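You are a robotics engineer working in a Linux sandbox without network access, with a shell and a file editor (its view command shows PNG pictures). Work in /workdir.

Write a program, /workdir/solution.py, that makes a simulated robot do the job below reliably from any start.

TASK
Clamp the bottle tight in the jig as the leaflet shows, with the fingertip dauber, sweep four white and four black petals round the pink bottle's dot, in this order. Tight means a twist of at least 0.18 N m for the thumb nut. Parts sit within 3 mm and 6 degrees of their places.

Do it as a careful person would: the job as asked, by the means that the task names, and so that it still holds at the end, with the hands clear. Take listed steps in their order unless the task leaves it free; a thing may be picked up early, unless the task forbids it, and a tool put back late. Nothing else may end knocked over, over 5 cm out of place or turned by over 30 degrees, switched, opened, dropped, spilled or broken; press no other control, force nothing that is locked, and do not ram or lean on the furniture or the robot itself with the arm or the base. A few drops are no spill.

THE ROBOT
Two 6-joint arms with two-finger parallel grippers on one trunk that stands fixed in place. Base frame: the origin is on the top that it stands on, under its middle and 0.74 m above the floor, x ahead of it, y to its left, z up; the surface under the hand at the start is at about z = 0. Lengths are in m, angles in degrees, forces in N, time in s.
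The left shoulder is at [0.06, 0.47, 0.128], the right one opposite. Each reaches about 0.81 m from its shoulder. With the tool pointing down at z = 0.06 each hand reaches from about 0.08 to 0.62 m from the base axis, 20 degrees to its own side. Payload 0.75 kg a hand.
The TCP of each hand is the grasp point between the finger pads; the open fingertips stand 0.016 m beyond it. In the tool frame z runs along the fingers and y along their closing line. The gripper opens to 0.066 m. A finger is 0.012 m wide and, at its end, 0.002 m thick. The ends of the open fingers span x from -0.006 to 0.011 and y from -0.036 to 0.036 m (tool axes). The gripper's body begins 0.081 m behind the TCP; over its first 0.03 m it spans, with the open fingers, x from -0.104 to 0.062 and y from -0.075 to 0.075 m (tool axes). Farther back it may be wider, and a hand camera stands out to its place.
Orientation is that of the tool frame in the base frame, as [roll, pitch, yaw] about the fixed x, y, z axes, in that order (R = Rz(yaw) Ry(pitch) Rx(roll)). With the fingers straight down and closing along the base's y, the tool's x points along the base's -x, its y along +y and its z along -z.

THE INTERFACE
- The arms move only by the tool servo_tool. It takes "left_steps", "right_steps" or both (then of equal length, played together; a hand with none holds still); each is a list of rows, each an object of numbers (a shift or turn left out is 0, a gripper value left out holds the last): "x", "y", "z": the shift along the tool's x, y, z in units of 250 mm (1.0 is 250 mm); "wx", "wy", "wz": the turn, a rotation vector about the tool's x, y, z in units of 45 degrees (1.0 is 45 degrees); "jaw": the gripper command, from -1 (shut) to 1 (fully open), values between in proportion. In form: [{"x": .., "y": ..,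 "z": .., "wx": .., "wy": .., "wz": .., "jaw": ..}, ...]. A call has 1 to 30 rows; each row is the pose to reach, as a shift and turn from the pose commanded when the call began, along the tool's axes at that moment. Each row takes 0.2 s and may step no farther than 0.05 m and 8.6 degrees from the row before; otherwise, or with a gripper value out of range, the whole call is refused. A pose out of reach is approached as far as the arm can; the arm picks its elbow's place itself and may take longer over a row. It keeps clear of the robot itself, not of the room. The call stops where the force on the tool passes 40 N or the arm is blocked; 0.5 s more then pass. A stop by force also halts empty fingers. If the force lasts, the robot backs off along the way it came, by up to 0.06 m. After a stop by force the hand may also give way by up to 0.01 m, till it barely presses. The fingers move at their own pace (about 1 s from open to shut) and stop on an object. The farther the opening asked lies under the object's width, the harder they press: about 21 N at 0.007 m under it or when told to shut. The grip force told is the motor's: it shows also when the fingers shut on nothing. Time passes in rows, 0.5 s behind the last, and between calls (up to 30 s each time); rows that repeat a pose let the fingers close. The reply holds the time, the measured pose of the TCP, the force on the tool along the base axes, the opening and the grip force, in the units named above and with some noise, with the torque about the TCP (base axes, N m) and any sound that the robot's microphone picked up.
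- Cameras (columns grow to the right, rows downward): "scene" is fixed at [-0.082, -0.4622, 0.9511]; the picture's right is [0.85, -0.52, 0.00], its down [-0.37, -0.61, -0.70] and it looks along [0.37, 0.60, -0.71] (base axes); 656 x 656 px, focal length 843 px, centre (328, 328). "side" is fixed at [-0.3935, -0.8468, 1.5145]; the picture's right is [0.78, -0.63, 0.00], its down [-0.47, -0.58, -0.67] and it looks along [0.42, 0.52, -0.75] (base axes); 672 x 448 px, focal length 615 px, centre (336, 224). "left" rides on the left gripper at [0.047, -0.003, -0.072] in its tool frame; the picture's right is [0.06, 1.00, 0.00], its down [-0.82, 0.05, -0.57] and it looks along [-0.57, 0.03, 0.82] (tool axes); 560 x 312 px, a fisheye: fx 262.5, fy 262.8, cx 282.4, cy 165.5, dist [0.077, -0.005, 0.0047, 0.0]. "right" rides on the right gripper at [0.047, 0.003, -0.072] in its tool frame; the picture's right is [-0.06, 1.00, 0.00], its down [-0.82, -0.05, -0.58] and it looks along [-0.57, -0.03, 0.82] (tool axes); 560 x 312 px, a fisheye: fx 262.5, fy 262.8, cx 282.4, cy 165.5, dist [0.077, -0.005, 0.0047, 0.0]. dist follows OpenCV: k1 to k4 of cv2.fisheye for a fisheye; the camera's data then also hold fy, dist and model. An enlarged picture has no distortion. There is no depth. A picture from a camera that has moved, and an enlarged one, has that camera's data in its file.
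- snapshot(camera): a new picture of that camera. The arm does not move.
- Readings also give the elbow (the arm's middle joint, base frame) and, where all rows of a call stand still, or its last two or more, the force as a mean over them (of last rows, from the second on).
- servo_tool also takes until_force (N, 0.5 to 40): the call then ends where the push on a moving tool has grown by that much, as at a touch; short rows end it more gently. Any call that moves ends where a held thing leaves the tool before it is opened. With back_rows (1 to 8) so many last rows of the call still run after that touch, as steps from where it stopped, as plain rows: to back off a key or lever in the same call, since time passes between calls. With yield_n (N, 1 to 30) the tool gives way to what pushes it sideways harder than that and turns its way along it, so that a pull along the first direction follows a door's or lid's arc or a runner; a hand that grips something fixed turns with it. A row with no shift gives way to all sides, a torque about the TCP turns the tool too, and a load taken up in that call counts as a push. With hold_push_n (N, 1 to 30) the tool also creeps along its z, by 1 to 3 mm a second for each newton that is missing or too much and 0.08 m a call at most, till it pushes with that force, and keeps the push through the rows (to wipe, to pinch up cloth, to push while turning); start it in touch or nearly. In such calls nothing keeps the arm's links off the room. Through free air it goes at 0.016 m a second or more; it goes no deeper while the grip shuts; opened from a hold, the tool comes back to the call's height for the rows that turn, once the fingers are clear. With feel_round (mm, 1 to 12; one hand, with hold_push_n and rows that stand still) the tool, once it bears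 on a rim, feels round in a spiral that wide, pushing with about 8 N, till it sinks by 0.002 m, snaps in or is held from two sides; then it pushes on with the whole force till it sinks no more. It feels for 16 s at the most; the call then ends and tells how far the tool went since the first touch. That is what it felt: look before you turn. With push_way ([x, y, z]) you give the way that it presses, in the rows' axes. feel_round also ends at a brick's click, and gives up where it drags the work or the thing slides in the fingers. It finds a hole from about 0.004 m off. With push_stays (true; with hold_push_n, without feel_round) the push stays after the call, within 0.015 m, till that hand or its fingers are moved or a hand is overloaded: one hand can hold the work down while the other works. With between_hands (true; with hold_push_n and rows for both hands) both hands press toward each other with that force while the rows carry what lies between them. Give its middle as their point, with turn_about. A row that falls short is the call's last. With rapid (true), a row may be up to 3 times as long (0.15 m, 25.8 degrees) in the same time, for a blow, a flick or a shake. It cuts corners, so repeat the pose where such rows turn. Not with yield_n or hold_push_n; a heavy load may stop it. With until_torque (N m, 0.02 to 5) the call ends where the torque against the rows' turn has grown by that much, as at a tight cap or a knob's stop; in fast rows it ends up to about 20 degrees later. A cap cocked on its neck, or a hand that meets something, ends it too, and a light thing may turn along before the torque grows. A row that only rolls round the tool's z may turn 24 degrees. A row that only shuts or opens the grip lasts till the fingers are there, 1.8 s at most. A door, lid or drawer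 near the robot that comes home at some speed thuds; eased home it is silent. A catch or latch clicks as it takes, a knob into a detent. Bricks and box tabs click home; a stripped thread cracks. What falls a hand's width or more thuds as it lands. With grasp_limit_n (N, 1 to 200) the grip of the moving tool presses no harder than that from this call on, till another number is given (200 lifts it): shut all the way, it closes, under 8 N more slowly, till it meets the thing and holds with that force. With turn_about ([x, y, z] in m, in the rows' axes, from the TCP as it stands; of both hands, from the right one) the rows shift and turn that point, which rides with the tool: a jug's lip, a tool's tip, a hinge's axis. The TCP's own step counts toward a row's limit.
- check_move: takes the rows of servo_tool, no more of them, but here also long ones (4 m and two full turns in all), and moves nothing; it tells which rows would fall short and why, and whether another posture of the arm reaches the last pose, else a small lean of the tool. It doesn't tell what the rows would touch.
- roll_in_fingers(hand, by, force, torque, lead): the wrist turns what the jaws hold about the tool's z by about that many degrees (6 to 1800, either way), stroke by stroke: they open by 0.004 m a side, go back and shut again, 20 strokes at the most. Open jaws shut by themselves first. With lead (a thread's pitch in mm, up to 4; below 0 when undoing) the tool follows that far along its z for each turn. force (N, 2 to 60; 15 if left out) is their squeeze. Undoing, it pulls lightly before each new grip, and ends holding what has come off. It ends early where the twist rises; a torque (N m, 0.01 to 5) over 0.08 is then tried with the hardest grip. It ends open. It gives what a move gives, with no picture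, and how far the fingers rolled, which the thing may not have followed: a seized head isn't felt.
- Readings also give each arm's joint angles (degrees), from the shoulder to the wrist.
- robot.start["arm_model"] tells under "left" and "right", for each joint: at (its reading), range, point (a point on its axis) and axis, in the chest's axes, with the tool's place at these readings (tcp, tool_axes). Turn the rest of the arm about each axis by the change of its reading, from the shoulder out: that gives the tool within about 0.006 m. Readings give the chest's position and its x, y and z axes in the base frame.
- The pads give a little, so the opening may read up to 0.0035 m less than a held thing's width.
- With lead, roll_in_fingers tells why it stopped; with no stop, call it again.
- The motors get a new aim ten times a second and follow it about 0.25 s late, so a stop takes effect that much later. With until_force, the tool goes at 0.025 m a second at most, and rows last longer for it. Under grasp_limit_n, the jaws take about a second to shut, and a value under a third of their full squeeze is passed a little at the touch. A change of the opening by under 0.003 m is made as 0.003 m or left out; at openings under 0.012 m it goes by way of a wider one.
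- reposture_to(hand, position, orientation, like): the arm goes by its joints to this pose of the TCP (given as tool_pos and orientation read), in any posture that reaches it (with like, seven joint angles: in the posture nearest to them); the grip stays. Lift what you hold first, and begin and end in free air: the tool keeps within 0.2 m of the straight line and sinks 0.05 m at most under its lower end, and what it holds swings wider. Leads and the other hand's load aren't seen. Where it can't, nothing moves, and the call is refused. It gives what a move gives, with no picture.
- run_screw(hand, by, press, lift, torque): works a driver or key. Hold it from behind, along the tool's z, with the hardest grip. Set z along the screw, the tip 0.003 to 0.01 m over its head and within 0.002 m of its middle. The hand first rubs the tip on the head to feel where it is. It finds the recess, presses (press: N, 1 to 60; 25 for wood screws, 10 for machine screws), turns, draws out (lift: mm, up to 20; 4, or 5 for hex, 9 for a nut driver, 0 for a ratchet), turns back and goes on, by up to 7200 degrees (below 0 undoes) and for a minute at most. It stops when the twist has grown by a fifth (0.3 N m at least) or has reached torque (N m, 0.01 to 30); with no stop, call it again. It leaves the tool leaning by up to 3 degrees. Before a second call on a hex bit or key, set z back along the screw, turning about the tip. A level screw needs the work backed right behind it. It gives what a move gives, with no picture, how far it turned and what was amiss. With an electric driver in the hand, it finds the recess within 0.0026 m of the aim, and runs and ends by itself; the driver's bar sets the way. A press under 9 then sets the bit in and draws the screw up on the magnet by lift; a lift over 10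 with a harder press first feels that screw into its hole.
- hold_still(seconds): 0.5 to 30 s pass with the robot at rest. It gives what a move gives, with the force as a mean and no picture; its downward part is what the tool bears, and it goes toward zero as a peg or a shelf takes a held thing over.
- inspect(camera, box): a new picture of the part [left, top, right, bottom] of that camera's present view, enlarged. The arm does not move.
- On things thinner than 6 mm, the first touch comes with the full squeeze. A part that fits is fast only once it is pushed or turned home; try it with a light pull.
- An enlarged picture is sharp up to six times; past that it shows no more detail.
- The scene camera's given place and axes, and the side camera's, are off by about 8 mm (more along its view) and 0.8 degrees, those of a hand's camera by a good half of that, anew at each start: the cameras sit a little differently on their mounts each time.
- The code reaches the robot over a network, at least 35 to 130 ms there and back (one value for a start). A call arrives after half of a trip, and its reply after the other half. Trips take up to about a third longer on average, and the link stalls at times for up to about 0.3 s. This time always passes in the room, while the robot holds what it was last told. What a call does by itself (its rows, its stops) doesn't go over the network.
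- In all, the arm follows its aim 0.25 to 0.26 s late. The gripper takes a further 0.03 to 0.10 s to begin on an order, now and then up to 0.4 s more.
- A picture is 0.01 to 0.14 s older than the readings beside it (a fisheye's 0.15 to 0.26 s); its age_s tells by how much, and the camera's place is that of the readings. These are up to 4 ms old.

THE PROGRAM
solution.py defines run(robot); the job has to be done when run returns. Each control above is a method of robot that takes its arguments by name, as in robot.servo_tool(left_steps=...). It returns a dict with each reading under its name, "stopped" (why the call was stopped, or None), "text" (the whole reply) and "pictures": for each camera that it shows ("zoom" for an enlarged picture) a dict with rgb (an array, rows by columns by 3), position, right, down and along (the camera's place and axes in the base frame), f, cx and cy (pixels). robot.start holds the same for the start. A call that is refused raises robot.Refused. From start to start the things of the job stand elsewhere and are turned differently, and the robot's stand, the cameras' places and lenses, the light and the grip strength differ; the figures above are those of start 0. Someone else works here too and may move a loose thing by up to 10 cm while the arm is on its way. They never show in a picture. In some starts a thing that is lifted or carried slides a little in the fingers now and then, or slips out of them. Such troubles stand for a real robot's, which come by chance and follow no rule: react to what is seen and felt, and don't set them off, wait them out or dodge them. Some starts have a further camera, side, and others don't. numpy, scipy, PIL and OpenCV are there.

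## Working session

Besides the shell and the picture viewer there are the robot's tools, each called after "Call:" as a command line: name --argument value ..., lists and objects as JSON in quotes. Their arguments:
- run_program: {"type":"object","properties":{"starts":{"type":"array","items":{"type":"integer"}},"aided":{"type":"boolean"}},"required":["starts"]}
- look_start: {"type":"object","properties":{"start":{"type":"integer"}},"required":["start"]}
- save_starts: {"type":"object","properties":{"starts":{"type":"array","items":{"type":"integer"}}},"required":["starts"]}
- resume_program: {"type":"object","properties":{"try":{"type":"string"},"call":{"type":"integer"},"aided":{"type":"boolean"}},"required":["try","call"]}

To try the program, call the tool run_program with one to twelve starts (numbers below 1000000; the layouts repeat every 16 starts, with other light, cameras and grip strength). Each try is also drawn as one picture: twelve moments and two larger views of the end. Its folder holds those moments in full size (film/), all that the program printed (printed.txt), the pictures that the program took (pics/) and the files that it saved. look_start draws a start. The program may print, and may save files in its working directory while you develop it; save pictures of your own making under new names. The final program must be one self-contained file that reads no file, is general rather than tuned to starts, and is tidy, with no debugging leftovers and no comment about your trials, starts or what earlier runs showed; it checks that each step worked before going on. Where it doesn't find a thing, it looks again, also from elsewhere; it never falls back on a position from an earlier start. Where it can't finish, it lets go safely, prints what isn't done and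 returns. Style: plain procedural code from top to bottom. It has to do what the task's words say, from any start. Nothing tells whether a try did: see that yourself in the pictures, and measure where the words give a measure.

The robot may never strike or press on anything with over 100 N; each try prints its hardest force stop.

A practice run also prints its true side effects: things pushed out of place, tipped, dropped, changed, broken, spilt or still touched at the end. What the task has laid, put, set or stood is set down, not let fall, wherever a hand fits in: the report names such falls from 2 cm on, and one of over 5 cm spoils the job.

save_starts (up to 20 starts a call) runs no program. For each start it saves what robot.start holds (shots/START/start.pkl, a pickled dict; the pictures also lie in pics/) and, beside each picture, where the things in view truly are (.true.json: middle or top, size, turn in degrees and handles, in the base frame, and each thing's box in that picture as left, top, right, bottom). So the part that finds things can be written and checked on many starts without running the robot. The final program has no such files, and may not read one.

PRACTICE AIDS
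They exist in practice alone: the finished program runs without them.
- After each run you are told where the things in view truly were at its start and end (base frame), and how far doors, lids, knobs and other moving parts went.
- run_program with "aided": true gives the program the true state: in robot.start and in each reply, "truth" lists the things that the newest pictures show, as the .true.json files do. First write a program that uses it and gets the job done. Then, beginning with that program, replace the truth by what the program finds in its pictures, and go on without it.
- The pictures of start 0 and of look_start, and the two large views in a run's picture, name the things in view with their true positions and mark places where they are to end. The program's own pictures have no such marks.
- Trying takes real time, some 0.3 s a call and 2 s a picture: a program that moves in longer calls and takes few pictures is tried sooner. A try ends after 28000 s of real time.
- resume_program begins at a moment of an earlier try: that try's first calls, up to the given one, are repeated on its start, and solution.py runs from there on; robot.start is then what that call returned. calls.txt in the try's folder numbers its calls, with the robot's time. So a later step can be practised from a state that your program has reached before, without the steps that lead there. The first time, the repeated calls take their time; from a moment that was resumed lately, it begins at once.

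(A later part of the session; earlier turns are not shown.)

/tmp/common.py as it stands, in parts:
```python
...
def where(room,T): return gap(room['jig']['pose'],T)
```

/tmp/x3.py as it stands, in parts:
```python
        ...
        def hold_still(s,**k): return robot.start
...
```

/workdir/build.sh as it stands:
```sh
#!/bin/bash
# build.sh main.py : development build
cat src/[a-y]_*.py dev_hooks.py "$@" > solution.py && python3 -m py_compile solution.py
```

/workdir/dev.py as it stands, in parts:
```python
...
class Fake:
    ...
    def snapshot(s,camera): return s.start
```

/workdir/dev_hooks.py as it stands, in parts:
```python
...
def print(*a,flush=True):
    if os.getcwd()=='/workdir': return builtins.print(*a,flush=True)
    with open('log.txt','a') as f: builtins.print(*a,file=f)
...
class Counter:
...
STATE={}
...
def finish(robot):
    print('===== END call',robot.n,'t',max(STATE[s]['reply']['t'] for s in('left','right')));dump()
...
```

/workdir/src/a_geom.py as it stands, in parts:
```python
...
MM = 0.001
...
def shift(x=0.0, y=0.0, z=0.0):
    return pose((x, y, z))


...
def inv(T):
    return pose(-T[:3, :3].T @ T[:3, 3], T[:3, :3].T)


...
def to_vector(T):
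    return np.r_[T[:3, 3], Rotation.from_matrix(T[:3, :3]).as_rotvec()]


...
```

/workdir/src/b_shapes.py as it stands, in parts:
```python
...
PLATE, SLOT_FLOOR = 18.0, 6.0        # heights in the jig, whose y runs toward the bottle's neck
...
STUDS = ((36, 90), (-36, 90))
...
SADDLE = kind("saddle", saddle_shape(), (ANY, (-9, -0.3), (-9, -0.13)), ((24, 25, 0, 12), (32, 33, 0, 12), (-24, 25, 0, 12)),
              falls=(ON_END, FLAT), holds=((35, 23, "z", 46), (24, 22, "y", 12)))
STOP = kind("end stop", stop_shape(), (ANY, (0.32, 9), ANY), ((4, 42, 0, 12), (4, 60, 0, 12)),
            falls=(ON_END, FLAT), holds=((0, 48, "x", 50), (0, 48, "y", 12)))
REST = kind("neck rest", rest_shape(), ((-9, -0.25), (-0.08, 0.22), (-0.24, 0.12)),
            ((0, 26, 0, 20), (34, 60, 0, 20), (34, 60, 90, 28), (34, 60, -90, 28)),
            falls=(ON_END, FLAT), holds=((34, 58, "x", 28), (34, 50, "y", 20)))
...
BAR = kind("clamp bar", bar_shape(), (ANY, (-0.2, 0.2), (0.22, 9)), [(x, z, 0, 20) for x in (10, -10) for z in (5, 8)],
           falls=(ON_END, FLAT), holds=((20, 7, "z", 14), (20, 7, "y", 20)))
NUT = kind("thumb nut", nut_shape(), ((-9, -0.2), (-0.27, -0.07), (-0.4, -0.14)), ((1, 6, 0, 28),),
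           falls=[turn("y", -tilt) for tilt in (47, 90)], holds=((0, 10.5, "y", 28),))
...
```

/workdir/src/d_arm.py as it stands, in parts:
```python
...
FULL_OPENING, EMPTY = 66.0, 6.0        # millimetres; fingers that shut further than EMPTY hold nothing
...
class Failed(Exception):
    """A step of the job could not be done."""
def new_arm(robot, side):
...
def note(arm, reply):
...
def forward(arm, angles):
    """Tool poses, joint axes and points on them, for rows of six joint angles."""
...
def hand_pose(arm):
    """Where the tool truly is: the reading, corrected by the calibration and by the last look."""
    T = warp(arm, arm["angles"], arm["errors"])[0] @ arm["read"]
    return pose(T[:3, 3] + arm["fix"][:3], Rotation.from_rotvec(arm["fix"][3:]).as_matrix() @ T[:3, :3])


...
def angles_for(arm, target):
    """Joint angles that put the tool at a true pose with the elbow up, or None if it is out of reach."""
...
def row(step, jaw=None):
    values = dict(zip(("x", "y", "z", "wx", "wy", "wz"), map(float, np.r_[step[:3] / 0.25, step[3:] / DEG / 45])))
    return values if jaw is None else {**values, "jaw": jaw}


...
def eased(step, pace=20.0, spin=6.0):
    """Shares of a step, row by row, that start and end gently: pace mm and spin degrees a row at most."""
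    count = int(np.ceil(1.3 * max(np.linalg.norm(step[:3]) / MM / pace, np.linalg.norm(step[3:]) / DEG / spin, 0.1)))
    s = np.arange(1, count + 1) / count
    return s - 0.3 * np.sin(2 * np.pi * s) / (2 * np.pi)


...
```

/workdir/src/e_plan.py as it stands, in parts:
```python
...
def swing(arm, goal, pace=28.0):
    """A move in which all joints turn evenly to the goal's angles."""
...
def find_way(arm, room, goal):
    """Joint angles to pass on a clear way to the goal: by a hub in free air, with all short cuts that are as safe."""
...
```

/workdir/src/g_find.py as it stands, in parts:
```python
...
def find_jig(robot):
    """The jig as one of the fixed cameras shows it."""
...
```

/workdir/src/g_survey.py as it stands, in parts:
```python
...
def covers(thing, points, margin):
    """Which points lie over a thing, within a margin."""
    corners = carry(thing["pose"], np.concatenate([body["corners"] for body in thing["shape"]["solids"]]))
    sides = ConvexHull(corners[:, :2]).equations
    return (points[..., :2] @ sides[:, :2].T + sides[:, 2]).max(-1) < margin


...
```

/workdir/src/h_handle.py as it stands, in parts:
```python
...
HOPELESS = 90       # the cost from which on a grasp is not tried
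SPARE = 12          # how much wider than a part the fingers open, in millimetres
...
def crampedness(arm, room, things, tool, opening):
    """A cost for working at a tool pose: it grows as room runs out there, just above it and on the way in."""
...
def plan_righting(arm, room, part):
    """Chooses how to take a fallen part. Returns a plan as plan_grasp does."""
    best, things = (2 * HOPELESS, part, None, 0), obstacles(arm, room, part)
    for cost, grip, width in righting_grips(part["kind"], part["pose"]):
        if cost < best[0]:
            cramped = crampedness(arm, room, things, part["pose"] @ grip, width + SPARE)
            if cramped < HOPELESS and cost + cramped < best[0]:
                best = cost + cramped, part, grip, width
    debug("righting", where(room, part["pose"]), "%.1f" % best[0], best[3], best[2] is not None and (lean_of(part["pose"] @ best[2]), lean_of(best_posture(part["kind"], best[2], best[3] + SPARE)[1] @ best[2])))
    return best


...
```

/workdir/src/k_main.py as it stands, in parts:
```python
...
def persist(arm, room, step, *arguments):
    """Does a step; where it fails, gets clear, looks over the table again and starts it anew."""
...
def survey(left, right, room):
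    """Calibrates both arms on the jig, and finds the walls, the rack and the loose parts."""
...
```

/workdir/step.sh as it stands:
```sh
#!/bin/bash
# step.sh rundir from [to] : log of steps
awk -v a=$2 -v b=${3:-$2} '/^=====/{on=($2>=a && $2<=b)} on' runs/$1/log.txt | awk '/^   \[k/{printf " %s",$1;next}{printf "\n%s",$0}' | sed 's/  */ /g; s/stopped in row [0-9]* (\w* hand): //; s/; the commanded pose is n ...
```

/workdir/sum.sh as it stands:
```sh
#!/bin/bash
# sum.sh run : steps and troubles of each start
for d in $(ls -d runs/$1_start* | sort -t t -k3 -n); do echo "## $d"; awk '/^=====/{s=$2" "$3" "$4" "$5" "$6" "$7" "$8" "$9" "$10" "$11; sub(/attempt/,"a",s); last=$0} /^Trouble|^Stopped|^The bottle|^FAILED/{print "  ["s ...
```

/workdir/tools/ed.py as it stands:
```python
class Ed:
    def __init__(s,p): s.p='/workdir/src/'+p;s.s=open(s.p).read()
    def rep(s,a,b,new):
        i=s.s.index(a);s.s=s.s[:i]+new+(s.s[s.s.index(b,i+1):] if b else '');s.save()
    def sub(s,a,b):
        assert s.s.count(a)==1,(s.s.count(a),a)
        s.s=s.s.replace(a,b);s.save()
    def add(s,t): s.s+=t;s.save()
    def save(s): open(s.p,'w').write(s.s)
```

```bash
cd /workdir && cat src/j_paint.py src/i_nuts.py; ./sum.sh 051 | head -60
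```

```text
# ---------------------------------------------------------------- the dauber

DAUBER_GRIP = grip_pose(0, 38, -28)
DAUBER_SEAT = (0, 0, 4 * MM)    # where its tip stands in the block


def facing(arm, point):
    """The upright dauber's pose with its tip at a point, turned so that the hand leans toward the arm's foot."""
    return pose(point) @ turn("z", np.arctan2(*(arm["foot"] - point)[1::-1]) / DEG)


def take_dauber(arm, room):
    """Draws the dauber out of its block, which is found under it."""
    dauber = loose(room, HANDLE)[0]
    holder = {**placed(HOLDER["shape"], shift(*dauber["pose"][:2, 3])), "kind": HOLDER}
    set_opening(arm, 34, 4)
    travel(arm, room, facing(arm, dauber["pose"][:3, 3]) @ shift(0.04, 0, 0.03) @ DAUBER_GRIP)
    for way, mm, degrees in (((0.015, 0, 0.005), 6, 25), ((0, 0, 0), 2, 2)):
        view = snapshot(arm)
        if not sight_part(arm, room, holder, view, mm, degrees):
            raise Failed("the dauber's block is not where it was")
        dauber["pose"] = upright = facing(arm, carry(holder["pose"], DAUBER_SEAT))
        if not sight_part(arm, room, dauber, view, 1, 0, 3):
            raise Failed("the dauber is not seen in its block")
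        dauber["pose"] = upright
        glide(arm, facing(arm, dauber["pose"][:3, 3]) @ shift(*way) @ DAUBER_GRIP, 10)
    settle(arm, facing(arm, dauber["pose"][:3, 3]) @ DAUBER_GRIP, (1, 1, 1.5), 1.0)
    arm["grip"] = inv(hand_pose(arm)) @ dauber["pose"]
    set_opening(arm, 0, 3)
    debug("closed", arm["opening"])
    if not 11 < arm["opening"] < 20:
        raise Failed("the fingers missed the dauber")
    room["parts"] = [part for part in room["parts"] if part["kind"] is not HOLDER] + [holder]
    dauber.update(kind=DAUBER, shape=DAUBER["shape"])
    arm["load"] = dauber
    glide(arm, shift(z=0.05) @ hand_pose(arm), 6)
    sight_load(arm, room, snapshot(arm))


def come_to_holder(arm, room, holder):
    """Brings the held dauber over its block, which is searched for if it is not where it was."""
    for attempt in range(2):
        if attempt:
            views = look_round(arm, room, FAR_FAN)
            near = np.linalg.norm(level(0) - holder["pose"][:3, 3], axis=-1) < 0.15
            holder["pose"] = find_flat(views, holder["shape"], near & open_table(arm, room))
            refine(views, holder, [])
        travel(arm, room, shift(z=0.055) @ facing(arm, carry(holder["pose"], DAUBER_SEAT)) @ inv(arm["grip"]))
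        if sight_part(arm, room, holder, snapshot(arm), 6, 25, rise=1):
            return
    raise Failed("the dauber's block is not found")


def put_dauber_back(arm, room):
    """Stands the dauber in its block, without pushing: the fit is close and the block is light."""
    if not arm["load"]:
        take_dauber(arm, room)
    dauber, holder = arm["load"], loose(room, HOLDER)[0]
    come_to_holder(arm, room, holder)
    for _ in range(4):
        for height, mm in ((42, 6), (36, 2)):
            view = snapshot(arm)
            sight_load(arm, room, view)
            if not sight_part(arm, room, holder, view, mm, mm):
                raise Failed("the dauber's block is not where it was")
            place = facing(arm, carry(holder["pose"], DAUBER_SEAT))
            settle(arm, shift(z=height * MM) @ place, (0.8, 0.8, 2), 0.7, point=arm["grip"])
        ease_down(arm, place, 18)
        if off_place(arm, place)[2] < 6 * MM:
            break
        glide(arm, shift(z=0.045 - off_place(arm, place)[2]) @ hand_pose(arm), 6)
    else:
        raise Failed("the dauber does not go into its block")
    let_go(arm, 19)
    dauber.update(kind=HANDLE, shape=HANDLE["shape"], pose=place)
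    look_at_seated(arm, room, dauber)
    if np.linalg.norm(dauber["pose"][:3, 3] - place[:3, 3]) > 7 * MM:
        raise Failed("the dauber does not stand in its block")


# ---------------------------------------------------------------- painting

BALL = shift(z=6 * MM)         # the middle of the dauber's round tip
BODY = 35.8 * MM               # the bottle's radius
TOUCH = 2.0 * MM               # how far the tip's command lies under what it touches, for a good newton
FRICTION = 0.7
GIVE = np.array([[0.4, 0, -0.25], [0, 2.85, 0], [-0.25, 0, 1]])    # the arm's relative give: inward, sideways, upward


def ball(arm):
    return (hand_pose(arm) @ arm["grip"] @ BALL)[:3, 3]


def round_dot(dot, along, across, above=0.0):
    """Points over the bottle's side, from their distances along its surface from the dot."""
    angle = np.asarray(across) / BODY
    return carry(dot, np.stack([along + 0 * angle, (BODY + above) * np.sin(angle), (BODY + above) * np.cos(angle) - BODY], -1))


def creep(arm, point, elbow=0.4):
    """Sends the tip's command to a point and tilts the hand so that the elbow opens by at least so many degrees.

    The joints then keep sliding the same way and their friction stays the same, so that the
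    command's lead over the tip tells how hard it presses. Returns that lead.
    """
    aim, held = arm["aim"], inv(arm["grip"] @ BALL)
    inward = unit((arm["foot"] - aim[:3, 3]) * [1, 1, 0])
    tilted = Rotation.from_rotvec(np.outer([0, 1], np.cross(inward, [0, 0, DEG]))).as_matrix() @ aim[:3, :3]
    angles = [angles_for(arm, T @ held) for T in (aim, pose(point, tilted[0]), pose(point, tilted[1]))]
    if any(each is None for each in angles):
        raise Failed("the dauber's way is out of reach")
    before, level, leaning = angles
    tilt = max((before[2] - elbow - level[2]) / (leaning[2] - level[2]), 0.2)
    tools = forward(arm, np.array([before, level + tilt * (leaning - level)]))[0]
    play(arm, [row(to_vector(inv(tools[0]) @ tools[1]))])
    arm["aim"] = true_pose(arm, level + tilt * (leaning - level)) @ inv(held)
    return arm["aim"][:3, 3] - ball(arm)


def touch_down(arm, point, doubt):
    """Sets the tip's middle lightly down on a point whose height is known within doubt.

    Returns the lead that the command has in free air.
    """
    above = facing(arm, point) @ shift(0.008, 0, doubt + 0.013) @ turn("y", 9)
    settle(arm, above, (3, 3, 2), 1.5, point=arm["grip"] @ BALL)
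    arm["aim"] = hand_pose(arm) @ arm["grip"] @ BALL
    leads = [creep(arm, arm["aim"][:3, 3] - 0.004 * above[:3, 0], 2.0) for _ in range(2)][1:]
    for height in (6, 4, 2, 0):
        lead = np.r_[np.mean(leads[-2:], 0)[:2], np.mean(leads, 0)[2]]
        leads.append(creep(arm, point + lead + [0, 0, doubt + height * MM]))
    debug("leads", np.array(leads)[:, 2] / MM)
    lead, stalled = np.mean(leads[-4:], 0), False
    while ball(arm)[2] > point[2] - doubt - 2 * MM:
        height = ball(arm)[2]
        creep(arm, np.r_[point[:2], height - (2 if stalled else 1) * TOUCH] + lead)
        debug("   down", (ball(arm) - point) / MM, (arm["aim"][:3, 3] - ball(arm) - lead) / MM)
        if stalled and height - ball(arm)[2] < 0.8 * MM:
            return lead
        stalled = height - ball(arm)[2] < 0.8 * MM
    raise Failed("the dauber's tip meets nothing")


def sweep(arm, dot, radius, start, end, press):
    """Sweeps one petal, an arc round the dot. The arm is soft sideways: its command must run ahead by what it gives."""
    def arc(angle):
        place = radius * np.cos(angle * DEG), radius * np.sin(angle * DEG)
        point = round_dot(dot, *place, 6 * MM)
        return point, unit(point - round_dot(dot, *place))

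    point, normal = arc(start)
    lead, axes = touch_down(arm, point, 3 * MM), facing(arm, point)[:3, :3]
    sunk = (ball(arm) - point) @ normal / normal[2]
    stride, angle, extra = np.sign(end - start) * 2.2 * MM / radius / DEG, start, np.zeros(3)
    for _ in range(40):
        if (end - angle) / stride < 0.3:
            glide(arm, shift(z=0.03) @ hand_pose(arm), 15)
            return
        point, normal = arc(angle + stride)
        way = arc(angle + 1.4 * stride)[0] - ball(arm)
        way = unit(way - (way @ normal) * normal)
        push = FRICTION * way - normal
        ahead = axes @ (GIVE @ axes.T @ (press * push / -push[2]) + [0, 0.8 * MM * way @ axes[:, 1], 0])
        now = creep(arm, point + lead + ahead + extra + [0, 0, sunk])
        miss = point - ball(arm)
        height = -miss @ normal / normal[2]
        sunk = max(min(sunk, (sunk + height) / 2), height - TOUCH / 2)
        extra += 0.4 * (miss + [0, 0, height]) * [1, 1, 0]
        local = carry(inv(dot), ball(arm))
        across = BODY * np.arctan2(local[1], local[2] + BODY)
        angle += wrap(np.arctan2(across, local[0]) / DEG - angle)
        debug("  r %.1f a %.0f h %.1f" % (np.hypot(local[0], across) / MM, angle, height / MM), "extra", extra @ axes / MM, "lead", (now - lead) @ axes / MM)
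        if np.linalg.norm(now - lead) > 0.02 or np.linalg.norm(miss) > 0.008:
            break
    raise Failed("the dauber does not get along its petal")


def look_past_dauber(arm, room, point, aside=0.04):
    """A view of a point from beside it, in which the dauber is measured afresh."""
    travel(arm, room, facing(arm, point) @ shift(0.04, aside, 0.05) @ DAUBER_GRIP)
    view = snapshot(arm)
    for _ in range(2):
        sight_load(arm, room, view)
    sight_jig(arm, room, view)
    return with_tones(arm, view)


def tip_paint(arm, view):
    """The paint that shows on the dauber's tip, or None."""
    spots = np.array(list(product((2.5, 4), (-2, 0, 2), (2, 3)))) * MM
    light, _, yellow = np.median(sample(view["tones"], project(view, carry(inv(arm["mount"]) @ arm["grip"], spots))), 0)
    debug("tip", light, yellow)
    return "black" if light < -0.52 else "white" if yellow < -0.1 else None


def sight_paints(arm, room):
    """Finds the blobs on the palette afresh: from either side of it, else from high above."""
    middle = (room["paints"]["white"] + room["paints"]["black"]) / 2
    for aside in (0.065, -0.065, None):
        views = [look_past_dauber(arm, room, middle + [0, 0, 0.01], aside)] if aside else look_round(arm, room, FAR_FAN)
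        record("pal", arm, views[0], grip=arm["grip"])
        paints = find_paints(views, middle, 0.13)
        if paints:
            room["paints"] = paints
            return
    raise Failed("the palette is not found")


def dip(arm, room, paint):
    """Loads the dauber's tip from a blob on the palette."""
    sight_paints(arm, room)
    point = room["paints"][paint] + [0, 0, 8 * MM]
    travel(arm, room, facing(arm, point) @ shift(0.008, 0, 0.03) @ inv(arm["grip"]))
    touch_down(arm, point, 5 * MM)
    debug("dip", (ball(arm) - point) / MM)
    glide(arm, shift(z=0.04) @ hand_pose(arm), 15)


def unrolled(view, dot, reach):
    """The bottle's side round a dot, in cells of half a millimetre: distances along and across, tones and what is shown."""
    along, across = np.meshgrid(*[np.arange(-half, half, 0.5 * MM) for half in reach])
    return (along, across, *shown_at(view, view["tones"], round_dot(dot, along, across)))


def sight_dot(view, dot, reach):
    """The dot's frame, from the darkest spot on the bottle within reach (along, across) of a guess; None if there is none."""
    along, across, tones, shown = unrolled(view, dot, np.array(reach) + 0.012)
    light = tones[..., 0]
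    dark = (cv2.GaussianBlur(light, (0, 0), 14) - cv2.GaussianBlur(light, (0, 0), 4)) * (cv2.erode(np.uint8(shown), np.ones((25, 25))) > 0)
    dark *= (np.abs(along) < reach[0]) & (np.abs(across) < reach[1])
    spot = np.array([along.flat[dark.argmax()], across.flat[dark.argmax()]])
    if dark.max() < 0.1:
        return None
    for _ in range(3):
        near = np.hypot(along - spot[0], across - spot[1]) < 9 * MM
        weight = (np.percentile(light[near], 80) - 0.1 - light).clip(0) * near
        spot = np.array([(weight * along).sum(), (weight * across).sum()]) / weight.sum()
    debug("dot by", spot / MM, "darkness", dark.max())
    return dot @ shift(spot[0], 0, -BODY) @ turn("x", -spot[1] / BODY / DEG) @ shift(z=BODY)


def find_dot(arm, room):
    """Finds the dot on the bottle's upper side, from one side of it or else from the other."""
    guess = room["jig"]["pose"] @ shift(0, -0.055, AXIS * MM + BODY) @ turn("z", 90)
    for aside in (0.04, -0.04):
        view = look_past_dauber(arm, room, guess[:3, 3], aside)
        record("d", arm, view, dot=guess, grip=arm["grip"])
        room["dot"] = sight_dot(view, guess, (0.03, 0.022))
        if room["dot"] is not None:
            debug("DOT", where(room, room["dot"]))
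            return
    raise Failed("the bottle's dot is not found")


def paint_petal(arm, room, paint, radius, start, end, press):
    """Dips the dauber, sees that its tip has taken the paint, and sweeps a petal. Returns whether both its halves show."""
    if not arm["load"]:
        take_dauber(arm, room)
    if room["dot"] is None:
        find_dot(arm, room)
    dip(arm, room, paint)
    dot = room["dot"]
    before = look_past_dauber(arm, room, dot[:3, 3])
    record("w", arm, before, dot=dot, grip=arm["grip"])
    if tip_paint(arm, before) != paint:
        raise Failed("the dauber has not taken the %s paint" % paint)
    glide(arm, facing(arm, dot[:3, 3]) @ shift(0.02, 0, 0.03) @ inv(arm["grip"]))
    sweep(arm, dot, radius * MM, start, end, press * TOUCH)
    after = look_past_dauber(arm, room, dot[:3, 3])
    record("w", arm, after, dot=dot, grip=arm["grip"])

    def change(distance, angles):
        line = round_dot(dot, distance * MM * np.cos(angles * DEG), distance * MM * np.sin(angles * DEG))[None]
        return (shown_at(after, after["tones"], line)[0] - shown_at(before, before["tones"], line)[0])[0]

    on_petal = change(radius, start + (end - start) * np.array([2, 3, 5, 6]) / 8)
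    light, red, _ = (on_petal - np.median(change(32, np.arange(0, 360, 15)), 0)).T
    debug("petal change", light, red)
    return (red if paint == "white" else light).reshape(2, 2).min(1).max() < -0.06

# ---------------------------------------------------------------- the thumb nuts

WRIST_END = 160.0      # degrees either way; the last joint's angle falls as the tool turns clockwise
NUT_SEAT = 106.0
TIGHT, FIRM = 0.25, 0.32      # twists as read, in N m: the wrist's own friction adds about 0.05 to the nut's


def roll(arm, degrees, **options):
    """Turns the tool about its own axis, clockwise as seen from behind."""
    count = int(abs(degrees) / 23) + 1
    return play(arm, [{"wz": float(degrees * k / count / 45)} for k in range(1, count + 1)], **options)


def twist(arm):
    return -arm["read"][:3, 2] @ arm["reply"][arm["side"] + "_moment"]


def over_nut(arm, nut, off_axis=0.0):
    """The upright tool, turned as it is now, with its fingertips beside a nut's rim."""
    turned_nut = pose(nut["pose"][:3, 3]) @ turn("z", heading(hand_pose(arm)))
    return turned_nut @ grip_pose(3.9 - off_axis, 5.5, 0)


def regrip(arm, room, nut, wrist, off_axis=0.0):
    """Opens the fingers round a nut on its stud, turns the wrist back to this angle and takes hold again."""
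    set_opening(arm, 42, 2)
    settle(arm, over_nut(arm, nut), (2, 2, 2), 1.5)
    roll(arm, arm["angles"][5] - wrist)
    height = nut["pose"][2, 3]
    if not sight_part(arm, room, nut, snapshot(arm), 2, 0):
        raise Failed("the thumb nut is not seen on its stud")
    nut["pose"][2, 3] = (2 * height + nut["pose"][2, 3]) / 3
    settle(arm, over_nut(arm, nut, off_axis), (1, 1, 1.2), 1.0)
    set_opening(arm, 0, 2)
    if not 23 < arm["opening"] < 31:
        raise Failed("the fingers missed the thumb nut")


def come_to_nut(arm, room, nut):
    set_opening(arm, 42, 2)
    tool = min((nut["pose"] @ turn("z", yaw) @ grip_pose(3.9, 5.5, 0) for yaw in yaws_of(nut)),
               key=lambda T: crampedness(arm, room, obstacles(arm, room, nut), T, 42))
    travel(arm, room, shift(z=0.04) @ tool)
    view = snapshot(arm)
    sight_jig(arm, room, view)
    if not sight_part(arm, room, nut, view, 2, 0):
        raise Failed("the thumb nut is not seen on its stud")
    settle(arm, shift(z=0.02) @ over_nut(arm, nut), (1.5, 1.5, 4), 1.0)
    glide(arm, over_nut(arm, nut), 8)


def run_down(arm, room, nut):
    """Turns a nut down its stud, stroke by stroke, until it bears on the clamp bar."""
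    for _ in range(14):
        regrip(arm, room, nut, WRIST_END)
        stopped = roll(arm, arm["angles"][5] + WRIST_END, hold_push_n=3, until_torque=0.08)["stopped"]
        lower = nut["pose"][2, 3] - 1.25 * MM * (WRIST_END - arm["angles"][5]) / 360
        nut["pose"][2, 3] = max(lower, (NUT_SEAT - 0.5) * MM)
        debug("stroke to", arm["angles"][5], stopped, lower / MM, arm["reply"]["t"]);truth(arm["robot"], "nut")
        if stopped and lower < (NUT_SEAT + 3) * MM:
            return
    raise Failed("a thumb nut does not run down its stud")


def tighten(arm, room, nut):
    """Turns a nut on in small steps until the twist is firm, or is tight and the fingers give."""
    for attempt in range(4):
        regrip(arm, room, nut, float(np.clip(arm["angles"][5], -90, WRIST_END)), 2.5)
        twists = [0.0]
        while len(twists) < 12 and np.mean(twists[-2:]) < FIRM:
            roll(arm, 3 if twists[-1] > 0.12 else 5)
            twists.append(twist(arm))
        debug("twists", np.array(twists));truth(arm["robot"], "nut")
        if np.convolve(twists, [0.5, 0.5]).max() >= (TIGHT if attempt else FIRM):
            return
    raise Failed("a thumb nut does not get tight")


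def fasten(arm, room, nut):
    """Runs a nut down its stud, unless it is down already, and tightens it."""
    come_to_nut(arm, room, nut)
    if not nut.get("down"):
        run_down(arm, room, nut)
        nut["down"] = True
    tighten(arm, room, nut)
    set_opening(arm, 42, 2)
    draw_back(arm, (STUD_TOP + 25) * MM)
## runs/051_start23
  [2 fit_part saddle (0, -15, 6.0) 12 a 0 call] Trouble: the hand does not get to the saddle
  [3 fit_part saddle (0, -15, 6.0) 12 a 1 call] Trouble: the hand does not get to the saddle
  ===== END call 487 t 804.2
```

```bash
cd /workdir && python3 - <<'E'
import sys; sys.path.insert(0,'tools')
from ed import Ed
e=Ed('h_handle.py')
e.sub('''            cramped = crampedness(arm, room, things, part["pose"] @ grip, width + SPARE)
            if cramped < HOPELESS and cost + cramped < best[0]:
                best = cost + cramped, part, grip, width
''','''            cramped = max(crampedness(arm, room, things, part["pose"] @ grip @ shift(z=back), width + SPARE) for back in (0, -0.03))
            if cramped < HOPELESS / 2 and cost + 2 * cramped < best[0]:
                best = cost + 2 * cramped, part, grip, width
''')
E
cat /tmp/t11.py; ./step.sh 051_start23 2 2 | head -40
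```

```text
# plans for fallen parts, offline
import sys,time;sys.path.insert(0,'/workdir/tools')
from falls import *
st=pickle.load(open('/workdir/runs/047_start1/state_07.pkl','rb'));room,arm=st['room'],st['left']
kinds={k['name']:k for k in(SADDLE,STOP,REST,BOTTLE,BAR,NUT)}
for p in room['parts']: p['kind']=kinds[p['kind']['name']];p['shape']=p['kind']['shape']
allparts=room['parts']
for sort,seat in ((SADDLE,(0,-105,6)),(STOP,(0,154,6)),(REST,(0,90,18)),(BAR,(0,90,92)),(NUT,(36,90,113))):
    place=room['jig']['pose']@pose(np.array(seat)*MM)
    part=[p for p in allparts if p['kind'] is sort][0]
    ps=sort['postures'][1:]+([shift(z=.017)@turn('y',180)] if sort is NUT else [])
    for k,P in enumerate(ps):
        for yaw in (20,110):
            print('=====',sort['name'],k+1,yaw)
            part['pose']=room['jig']['pose']@shift(0.02,0.25)@turn('z',yaw)@P
            room['parts']=[p for p in allparts if p is part or np.linalg.norm(p['pose'][:2,3]-part['pose'][:2,3])>0.1]
            for step in range(4):
                t=time.time();arm['load']=None
                cost,_,grip,width=plan_grasp(arm,room,part,place)
                if grip is None: print('NO GRIP');break
                arm['load'],arm['grip'],arm['opening']=part,inv(grip),width
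                arm['angles']=angles_for(arm,shift(z=.03)@part['pose']@grip);arm['read']=forward(arm,arm['angles'])[0][0];arm['fix']=np.zeros(6)
                c,_=best_turn(arm,room,part,place,grip,width+SPARE)
                if c<30 and abs(arm['grip'][1,2])<np.sin(7*DEG) and lean_of(arm['grip'])<36: print('  -> into the jig, lean %.0f'%lean_of(grip));break
                posture=best_posture(sort,grip,width+SPARE)[1]
                try: spot=free_spot(arm,room,posture)
                except Failed as f: print(f);break
                part['pose']=spot@posture
                print('  set at',where(room,spot)[[0,1,5]],'tilt %.0f'%(180-lean_of(posture)),'%.0f s'%(time.time()-t))
    part['pose']=part['guess']

===== 2 fit_part saddle (0, -15, 6.0) 12 attempt 0 call 220 t 396.3
righting [ 46.91 320.59 4.54 34.77 112.34 104.96] 103.5 46 (np.float64(37.040245854985834), np.float64(52.5))
way with 6 vias; gaps [20. 20. 16.64 10.51 11.84 6.44 -4.09 -9.6 ]
saddle match 0.97 of 210 [ 0.24 1.47 -0.69 -4.15 -0.86 0.02] [k012]
saddle match 0.98 of 207 [ 0.12 0.06 -0.02 -0.1 0.01 -0.13] [k013]
settled [ 22.98 13.43 -36.36 -3.09 -0.01 4.3 ]
Trouble: the hand does not get to the saddle
way with 2 vias; gaps [-4.41 3.98 11.63 20. ]
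jig match 1.00 of 286 [-1.8 0.7 0.7 0.03 0.38 -0.07]
jig match 0.92 of 610 [-1.21 -1.32 0.14 -0.27 0.15 -0.28]
jig match 0.96 of 475 [ 0.11 -0.25 -0. -0.1 -0.05 -0.14]
jig match 0.96 of 182 [-0.18 -0.16 -0.65 0.02 -0.06 0.03]
jig match 0.97 of 564 [ 0.19 -0.46 -1.43 0.02 -0.12 -0.02]
jig match 0.98 of 345 [-0.12 -0.39 -0.74 -0.1 -0.04 -0.04]
jig match 1.00 of 277 [-0.13 0.34 -0.42 0.04 -0.09 0.1 ]
jig match 0.99 of 503 [-0.3 0.4 -0.58 0.08 0. 0.03]
jig match 1.00 of 54 [-0.12 -0.09 -0.06 0.11 0.06 -0.03]
jig match 1.00 of 91 [-0.36 -0.22 -0.15 0.22 -0.02 0.03]
 bottle [154.84 -7.8 40. -0. -0. -90.11] peak 0.88 score 1.03
 postures {0: 0.82, -1: 0.79, 1: 0.46, 2: 0.32}
 end stop [ 155.53 274.87 4. -0. -0. -179.26] peak 0.73 score 0.82
 postures {0: 0.81, -1: 0.78, 1: 0.51, 2: 0.32}
 end stop [ 155.58 375.72 4. -0. -0. -179.74] peak 0.70 score 0.81
 postures {2: 0.81, 0: 0.48, -1: 0.46, 1: 0.38}
 saddle [ 46.02 320.51 6.12 34.93 113.33 102.93] peak 0.81 score 0.81
 postures {0: 0.86, -1: 0.84, 2: 0.77, 1: 0.31}
 clamp bar [227.17 423.93 -0. -0. 0. 91.88] peak 0.87 score 0.86
 postures {0: 0.87, -1: 0.84, 2: 0.57, 1: 0.56}
 neck rest [-153.19 236.91 0. -0. 0. 43.5 ] peak 0.76 score 0.87
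 postures {0: 0.87, -1: 0.85, 1: 0.73, 2: 0.56}
 thumb nut [-55.25 246.64 -0. -0. 0. 30.09] peak 0.72 score 0.87
 postures {0: 0.84, -1: 0.82, 1: 0.69, 2: 0.56}
 thumb nut [-108.02 70.5 0. -0. 0. 54.9 ] peak 0.71 score 0.84
```

```bash
cd /workdir && cat > /tmp/x5.py <<'E'

DROPS={}
def tell(robot, name):
    out=[]
    for cam in ('scene','side'):
        if cam in robot.start['pictures']:
            out+= [t for t in robot.snapshot(camera=cam)['truth'] if not any(t['centre']==o['centre'] for o in out)]
    for t in out:
        if name in t['name']: print('   TRUTH',t['name'],(np.array(t['centre'])-[0.275,0.11,0])/MM,t['yaw'],t['tilt'],t['foot_top_z'])
_travel,_swing=travel,swing
def travel(arm,room,target,pace=28.0):
    name=arm['load'] and arm['load']['kind']['name']
    if not DROPS.get(name) or not covers(room['jig'],target[:3,3],0.03): return _travel(arm,room,target,pace)
    DROPS[name]-=1;rng=DROPS['rng']
    way=find_way(arm,room,angles_for(arm,target))
    ends=[arm['angles']]+list(way)
    lengths=np.array([np.linalg.norm(forward(arm,a)[0][0,:3,3]-forward(arm,b)[0][0,:3,3]) for a,b in zip(ends,ends[1:])])
    at=rng.uniform(0.05,0.8)*lengths.sum()
    for goal,l in zip(way,lengths):
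        if at>l: swing(arm,goal,pace);at-=l;continue
        fine=forward(arm,np.linspace(arm['angles'],goal,21))[0]
        length, twist = (20 * max(np.linalg.norm(to_vector(inv(a) @ b)[part]) for a, b in zip(fine, fine[1:])) for part in (slice(3), slice(3, 6)))
        shares = eased(np.r_[length, 0, 0, twist, 0, 0], pace if length > 0.08 else pace / 3, 8.0)
        k=min(int(at/l*len(shares)),len(shares)-1,26)
        path=inv(fine[0]) @ forward(arm, arm["angles"] + np.outer(shares, goal - arm["angles"]))[0]
        jaw=min(2*(arm['opening']+(15 if name=='bottle' else 5))/FULL_OPENING-1,1)
        rows=[row(to_vector(T),jaw if i>=k else None) for i,T in enumerate(path[:k+3])]
        note(arm,arm['robot'].servo_tool(**{arm['side']+'_steps':rows}));arm['fix']=np.zeros(6)
        note(arm,arm['robot'].hold_still(seconds=0.5))
        note(arm,arm['robot'].servo_tool(**{arm['side']+'_steps':[{'jaw':-1}]*3}))
        print('DROP',name,'at',where(room,hand_pose(arm))[:3],'opening',arm['opening'])
        tell(arm['robot'],name)
        raise Failed('harness drop')

def run(robot):
    robot = Counter(robot)
    left, right = new_arm(robot, "left"), new_arm(robot, "right")
    room = {"jig": None, "racks": [], "parts": [], "walls": [], "paints": None, "dot": None}
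    STATE.update(robot=robot, left=left, right=right, room=room)
    DROPS.update({'saddle':1,'end stop':1,'neck rest':1,'clamp bar':1,'thumb nut':1,'rng':np.random.default_rng(int(abs(robot.start['left_tool_pos'][0])*1e5))})
    try:
        room["jig"] = find_jig(robot)
        survey(left, right, room)
        arm=left
        for step in ((fit_part,SADDLE,(0,-105,SLOT_FLOOR),12),(fit_part,SADDLE,(0,-15,SLOT_FLOOR),12),(fit_part,STOP,(0,-154,SLOT_FLOOR),12),(fit_part,STOP,(0,154,SLOT_FLOOR),12),
                     (fit_part,REST,(0,90,PLATE),105),(fit_bottle,),(fit_part,BAR,(0,90,92),31),(fit_part,NUT,(*STUDS[1],113),10),(fit_part,NUT,(*STUDS[0],113),10)):
            persist(arm,room,*step)
        print('ALL FITTED')
    except Failed as f:
        print('Stopped',f)
    finally:
        finish(robot)
E
grep -n '"name"\|^[A-Z]* = kind' src/b_shapes.py | head -20; ./build.sh tools/common.py /tmp/x5.py; cat sum.sh
```

```text
183:    return {"name": name, "shape": shape_of_part, "skin": points, "colour": colour, "grips": grips, "holds": holds,
195:SADDLE = kind("saddle", saddle_shape(), (ANY, (-9, -0.3), (-9, -0.13)), ((24, 25, 0, 12), (32, 33, 0, 12), (-24, 25, 0, 12)),
197:STOP = kind("end stop", stop_shape(), (ANY, (0.32, 9), ANY), ((4, 42, 0, 12), (4, 60, 0, 12)),
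199:REST = kind("neck rest", rest_shape(), ((-9, -0.25), (-0.08, 0.22), (-0.24, 0.12)),
202:BOTTLE = kind("bottle", bottle_shape(), ((-0.4, 9), (-0.13, 0.1), (-9, -0.29)), height=40)
203:BAR = kind("clamp bar", bar_shape(), (ANY, (-0.2, 0.2), (0.22, 9)), [(x, z, 0, 20) for x in (10, -10) for z in (5, 8)],
205:NUT = kind("thumb nut", nut_shape(), ((-9, -0.2), (-0.27, -0.07), (-0.4, -0.14)), ((1, 6, 0, 28),),
207:HANDLE = kind("dauber", handle_shape(), (ANY, (-9, -0.22), (-0.08, 9)), height=4)
208:DAUBER = kind("dauber", dauber_shape(), HANDLE["colour"], height=4)
209:HOLDER = kind("dauber's block", holder_shape(), WOOD)
#!/bin/bash
# sum.sh run : steps and troubles of each start
for d in $(ls -d runs/$1_start* | sort -t t -k3 -n); do echo "## $d"; awk '/^=====/{s=$2" "$3" "$4" "$5" "$6" "$7" "$8" "$9" "$10" "$11; sub(/attempt/,"a",s); last=$0} /^Trouble|^Stopped|^The bottle|^FAILED/{print "  ["s"] "$0} END{print "  "last}' $d/log.txt | cut -c1-200; tail -3 $d/printed.txt; done
```

```bash
cd /workdir && cat src/b_shapes.py
```

```text
# ---------------------------------------------------------------- shapes (built from millimetres)

def stroke(a, b, pitch=2.0):
    """Points along a straight edge, each with the edge's direction."""
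    a, b = np.array(a, float), np.array(b, float)
    length = np.linalg.norm(b - a)
    trim = min(1.0 / length, 0.3)
    s = np.linspace(trim, 1 - trim, max(1, int(length / pitch)))[:, None]
    return np.c_[(a + s * (b - a)) * MM, np.tile((b - a) / length, (len(s), 1))]


def polygon(corners, pitch=2.0):
    return np.concatenate([stroke(a, b, pitch) for a, b in zip(corners, np.roll(corners, -1, 0))])


def rectangle(y, width, depth, z, pitch=2.0):
    return polygon([(a * width / 2, y + b * depth / 2, z) for a, b in ((1, 1), (-1, 1), (-1, -1), (1, -1))], pitch)


def ring(x, y, z, radius, count=24):
    a = np.arange(count) * 2 * np.pi / count
    return np.c_[np.c_[x + radius * np.cos(a), y + radius * np.sin(a), z + 0 * a] * MM, -np.sin(a), np.cos(a), 0 * a]


def plate_edges(profile, thickness, smooth=()):
    """Edges of an upright plate with this (x, z) profile; smooth corners have no edge across."""
    half = thickness / 2
    faces = [polygon([(x, y, z) for x, z in profile]) for y in (half, -half)]
    return faces + [stroke((x, -half, z), (x, half, z), 1.0) for k, (x, z) in enumerate(profile) if k not in smooth]


def solid(points, grow=-0.25):
    """The points' convex hull: its face planes, moved outward by grow, and its corners."""
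    hull = ConvexHull(np.array(points, float))
    planes = np.unique(np.round(hull.equations, 5), axis=0)
    return {"planes": np.c_[planes[:, :3], (planes[:, 3] - grow) * MM], "corners": hull.points[hull.vertices] * MM}


def block(xs, ys, zs, grow=-0.25):
    return solid([(x, y, z) for x in xs for y in ys for z in zs], grow)


def slab(profile, thickness):
    return solid([(x, y, z) for x, z in profile for y in (thickness / 2, -thickness / 2)])


def turned(origin, axis, profile, grow=-0.4):
    """The convex solid of a (length, radius) profile turned round an axis."""
    u = np.array([0, 1.0, 0])
    v = np.cross(axis, u)
    return solid([np.array(origin) + s * np.array(axis) + r * (u * np.cos(a) + v * np.sin(a))
                  for s, r in profile for a in np.arange(12) * np.pi / 6], grow)


def lathe(origin, axis, profile, pitch=2.0):
    """Samples of a (length, radius) profile, from which a round part's contour is worked out."""
    lengths, radii = np.array(profile, float).T
    s = np.arange(lengths[0] + 0.5, lengths[-1], pitch)
    slope = np.interp(s + 0.5, lengths, radii) - np.interp(s - 0.5, lengths, radii)
    return np.array(origin) * MM, np.array(axis, float), s * MM, np.interp(s, lengths, radii) * MM, slope


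def shape(edges, solids, lathes=(), tint=None):
    return {"edges": np.concatenate([np.zeros((0, 6))] + list(edges)), "solids": solids, "lathes": lathes, "tint": tint}


def skin(solids, pitch):
    """Points spread over the surface of solids, about pitch millimetres apart."""
    points = []
    for body in solids:
        for a, b, c in body["corners"][ConvexHull(body["corners"]).simplices]:
            count = int(max(np.linalg.norm(side) for side in (a - b, b - c, c - a)) / (pitch * MM)) + 2
            u, v = np.triu_indices(count)
            points.append(a + np.outer(u, b - a) / (count - 1) + np.outer(count - 1 - v, c - a) / (count - 1))
    points = np.concatenate([body["corners"] for body in solids] + points)
    return points[np.unique(np.round(points / (0.8 * pitch * MM)), axis=0, return_index=True)[1]]


# ---------------------------------------------------------------- the things of the job

PLATE, SLOT_FLOOR = 18.0, 6.0        # heights in the jig, whose y runs toward the bottle's neck
SHANK_TOP, STUD_TOP = 102.0, 123.0   # a stud's shank fits the parts' holes closely, its threaded end loosely
RACK_FLOOR = 4.0                     # the height at which parts stand in their rack
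# A tint is a set of weights for the logarithms of red, green and blue, and the least sum that counts.
TEAL, RED = ((-1, 0.5, 0.5), 0.08), ((1, -1, 0), 0.42)
YELLOW, PINK = ((0.3, 0.7, -1), 0.58), ((0.3, -1, 0.7), 0.0)
STUDS = ((36, 90), (-36, 90))
SLOTS = ((-105, 81), (-15, 81), (-154, 51), (154, 51))
BOTTLE_PROFILE = ((-145, 22), (-142, 28), (-137, 31.3), (-130, 33.4), (-120, 35.1), (-100, 35.8), (-15, 35.8),
                  (-5, 35.4), (5, 33.6), (15, 30.1), (25, 26.3), (35, 23.3), (45, 21.5), (70, 19.3), (100, 16.4),
                  (117, 13.8), (145, 13.3))


def jig_shape():
    edges = [rectangle(0, 110, 350, PLATE, 4), rectangle(0, 110, 350, 0, 8)]
    edges += [rectangle(y, length, 13, PLATE) for y, length in SLOTS] + [ring(x, y, STUD_TOP, 3, 12) for x, y in STUDS]
    studs = [turned((x, y, 0), (0, 0, 1), ((PLATE, 4), (STUD_TOP - 1, 4))) for x, y in STUDS]
    return shape(edges, [block((-55, 55), (-175, 175), (0, PLATE))] + studs,
                 [lathe((x, y, 0), (0, 0, 1), ((PLATE + 4, 4), (STUD_TOP - 2, 4))) for x, y in STUDS])


def saddle_shape():
    profile = [(-40, 0), (40, 0), (40, 45.5), (30, 45.5), (0, 15.5), (-30, 45.5), (-40, 45.5)]
    halves = [slab([(-side, 0), (40 * side, 0), (40 * side, 45.5), (30 * side, 45.5), (-side, 14.5)], 12)
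              for side in (1, -1)]
    return shape(plate_edges(profile, 11.8), halves, tint=TEAL)


def stop_shape():
    arc = [(14 + 11 * np.cos(a), 67 + 11 * np.sin(a)) for a in np.linspace(0, np.pi / 2, 4)]
    profile = [(-25, 0), (25, 0)] + arc + [(-x, z) for x, z in arc[::-1]]
    corners = [lathe((x, 0, 67), (0, 1, 0), ((-5.5, 11), (5.5, 11)), 0.7) for x in (14, -14)]
    return shape(plate_edges(profile, 11.8, smooth=range(2, 10)), [slab(profile, 12)], corners, RED)


def rest_shape():
    profile = [(-48, 0), (48, 0), (48, 74), (20, 74), (20, 35.7), (-20, 35.7), (-20, 74), (-48, 74)]
    posts = [block((20 * side, 48 * side), (-10, 10), (0, 74)) for side in (1, -1)]
    return shape(plate_edges(profile, 19.8) + [ring(x, 0, 74, 4.8, 16) for x, _ in STUDS],
                 posts + [block((-22, 22), (-10, 10), (0, 35.7))])


def bar_shape():
    profile = [(-48, 0), (48, 0), (48, 14), (-48, 14)]
    return shape(plate_edges(profile, 19.8) + [ring(x, 0, 14, 4.8, 16) for x, _ in STUDS], [slab(profile, 20)],
                 tint=YELLOW)


def nut_shape():
    """A black disc on a brass boss."""
    disc, boss = ((5.5, 13.7), (16, 13.7), (17, 13.3)), ((0, 7.2), (5.5, 7.2))
    rings = ((17, 13.3, 36), (17, 4.2, 16), (5.5, 13.7, 36), (0, 7.2, 20), (0, 4.2, 16))
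    return shape([ring(0, 0, *each) for each in rings], [turned((0, 0, 0), (0, 0, 1), profile) for profile in (disc, boss)],
                 [lathe((0, 0, 0), (0, 0, 1), profile[:2], 1.0) for profile in (disc, boss)])


def bottle_shape():
    """The bottle lies with its middle at the origin and its neck toward -x."""
    pieces = [turned((0, 0, 0), (-1, 0, 0), BOTTLE_PROFILE[a:b], -0.8) for a, b in ((0, 10), (9, 12), (11, 17))]
    ends = [ring(0, 0, -s, r, 24)[:, [2, 0, 1, 5, 3, 4]] for s, r in ((-145, 22), (144, 12))]
    return shape(ends, pieces, [lathe((0, 0, 0), (-1, 0, 0), BOTTLE_PROFILE[:-1])], PINK)


def rack_shape():
    slots = ((-75, 83), (-25, 53), (25, 83), (75, 53))
    return shape([rectangle(0, 100, 200, 14, 3)] + [rectangle(y, length, 15, 14) for y, length in slots],
                 [block((-50, 50), (-100, 100), (0, 14))])


def dauber_shape():
    """The dauber stands on its tip."""
    foam = [(6 - 6 * np.cos(a), 6 * np.sin(a)) for a in np.linspace(0.05, np.pi / 2, 8)] + [(12, 6)]
    profiles = (foam, ((12, 8), (89, 8), (92, 6)))
    return shape([ring(0, 0, 12, 8, 36)], [turned((0, 0, 0), (0, 0, 1), profile, -0.25) for profile in profiles],
                 [lathe((0, 0, 0), (0, 0, 1), profile, 1.0) for profile in profiles])


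def handle_shape():
    """What shows of the dauber above its block."""
    profile = ((32, 8), (89, 8), (92, 6))
    return shape([ring(0, 0, 92, 6.5)], [turned((0, 0, 0), (0, 0, 1), profile)], [lathe((0, 0, 0), (0, 0, 1), profile)])


def holder_shape():
    uprights = [stroke((x, y, 0), (x, y, 34)) for x in (22.5, -22.5) for y in (22.5, -22.5)]
    return shape([rectangle(0, 45, 45, 34), rectangle(0, 45, 45, 0), ring(0, 0, 34, 9.1)] + uprights,
                 [block((-22.5, 22.5), (-22.5, 22.5), (0, 34))])


def kind(name, shape_of_part, colour, grips=(), height=0.0, falls=(), holds=()):
    """A sort of part.

    colour gives the ranges of its lightness, redness and yellowness, as logarithms and beside the table's wood.
    A grip is a place (x, z) on the part for the fingertips, the turn of their closing line from the
    part's y, and the width that they close on. height is that of the part's origin over the table.
    falls are the turns in which it may come to rest when it drops, the nearest to upright first, and holds are
    the grips for standing it up again: a place (x, z), the part's axis along the closing line, and the width.
    """
    points = skin(shape_of_part["solids"], 8)
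    middle = pose(-(points.min(0) + points.max(0)) / 2)
    postures = [shift(z=-carry(fall @ middle, points)[:, 2].min()) @ fall @ middle for fall in falls]
    return {"name": name, "shape": shape_of_part, "skin": points, "colour": colour, "grips": grips, "holds": holds,
            "postures": [shift(z=height * MM)] + postures}


def has_fallen(part):
    return lean_of(part["pose"]) < 160


ON_END, FLAT = turn("y", -90), turn("x", 90)
ANY = (-9, 9)
WOOD, PAPER = (ANY, (-0.07, 0.25), (-0.12, 0.2)), ((-0.45, 9), (-0.26, -0.07), (-0.31, -0.13))
WHITE, BLACK = ((0.15, 9), (-0.3, -0.07), (-0.4, -0.15)), ((-9, -0.8), (-0.3, -0.08), (-0.4, -0.17))
SADDLE = kind("saddle", saddle_shape(), (ANY, (-9, -0.3), (-9, -0.13)), ((24, 25, 0, 12), (32, 33, 0, 12), (-24, 25, 0, 12)),
              falls=(ON_END, FLAT), holds=((35, 23, "z", 46), (24, 22, "y", 12)))
STOP = kind("end stop", stop_shape(), (ANY, (0.32, 9), ANY), ((4, 42, 0, 12), (4, 60, 0, 12)),
            falls=(ON_END, FLAT), holds=((0, 48, "x", 50), (0, 48, "y", 12)))
REST = kind("neck rest", rest_shape(), ((-9, -0.25), (-0.08, 0.22), (-0.24, 0.12)),
            ((0, 26, 0, 20), (34, 60, 0, 20), (34, 60, 90, 28), (34, 60, -90, 28)),
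            falls=(ON_END, FLAT), holds=((34, 58, "x", 28), (34, 50, "y", 20)))
BOTTLE = kind("bottle", bottle_shape(), ((-0.4, 9), (-0.13, 0.1), (-9, -0.29)), height=40)
BAR = kind("clamp bar", bar_shape(), (ANY, (-0.2, 0.2), (0.22, 9)), [(x, z, 0, 20) for x in (10, -10) for z in (5, 8)],
           falls=(ON_END, FLAT), holds=((20, 7, "z", 14), (20, 7, "y", 20)))
NUT = kind("thumb nut", nut_shape(), ((-9, -0.2), (-0.27, -0.07), (-0.4, -0.14)), ((1, 6, 0, 28),),
           falls=[turn("y", -tilt) for tilt in (47, 90)], holds=((0, 10.5, "y", 28),))
HANDLE = kind("dauber", handle_shape(), (ANY, (-9, -0.22), (-0.08, 9)), height=4)
DAUBER = kind("dauber", dauber_shape(), HANDLE["colour"], height=4)
HOLDER = kind("dauber's block", holder_shape(), WOOD)
```

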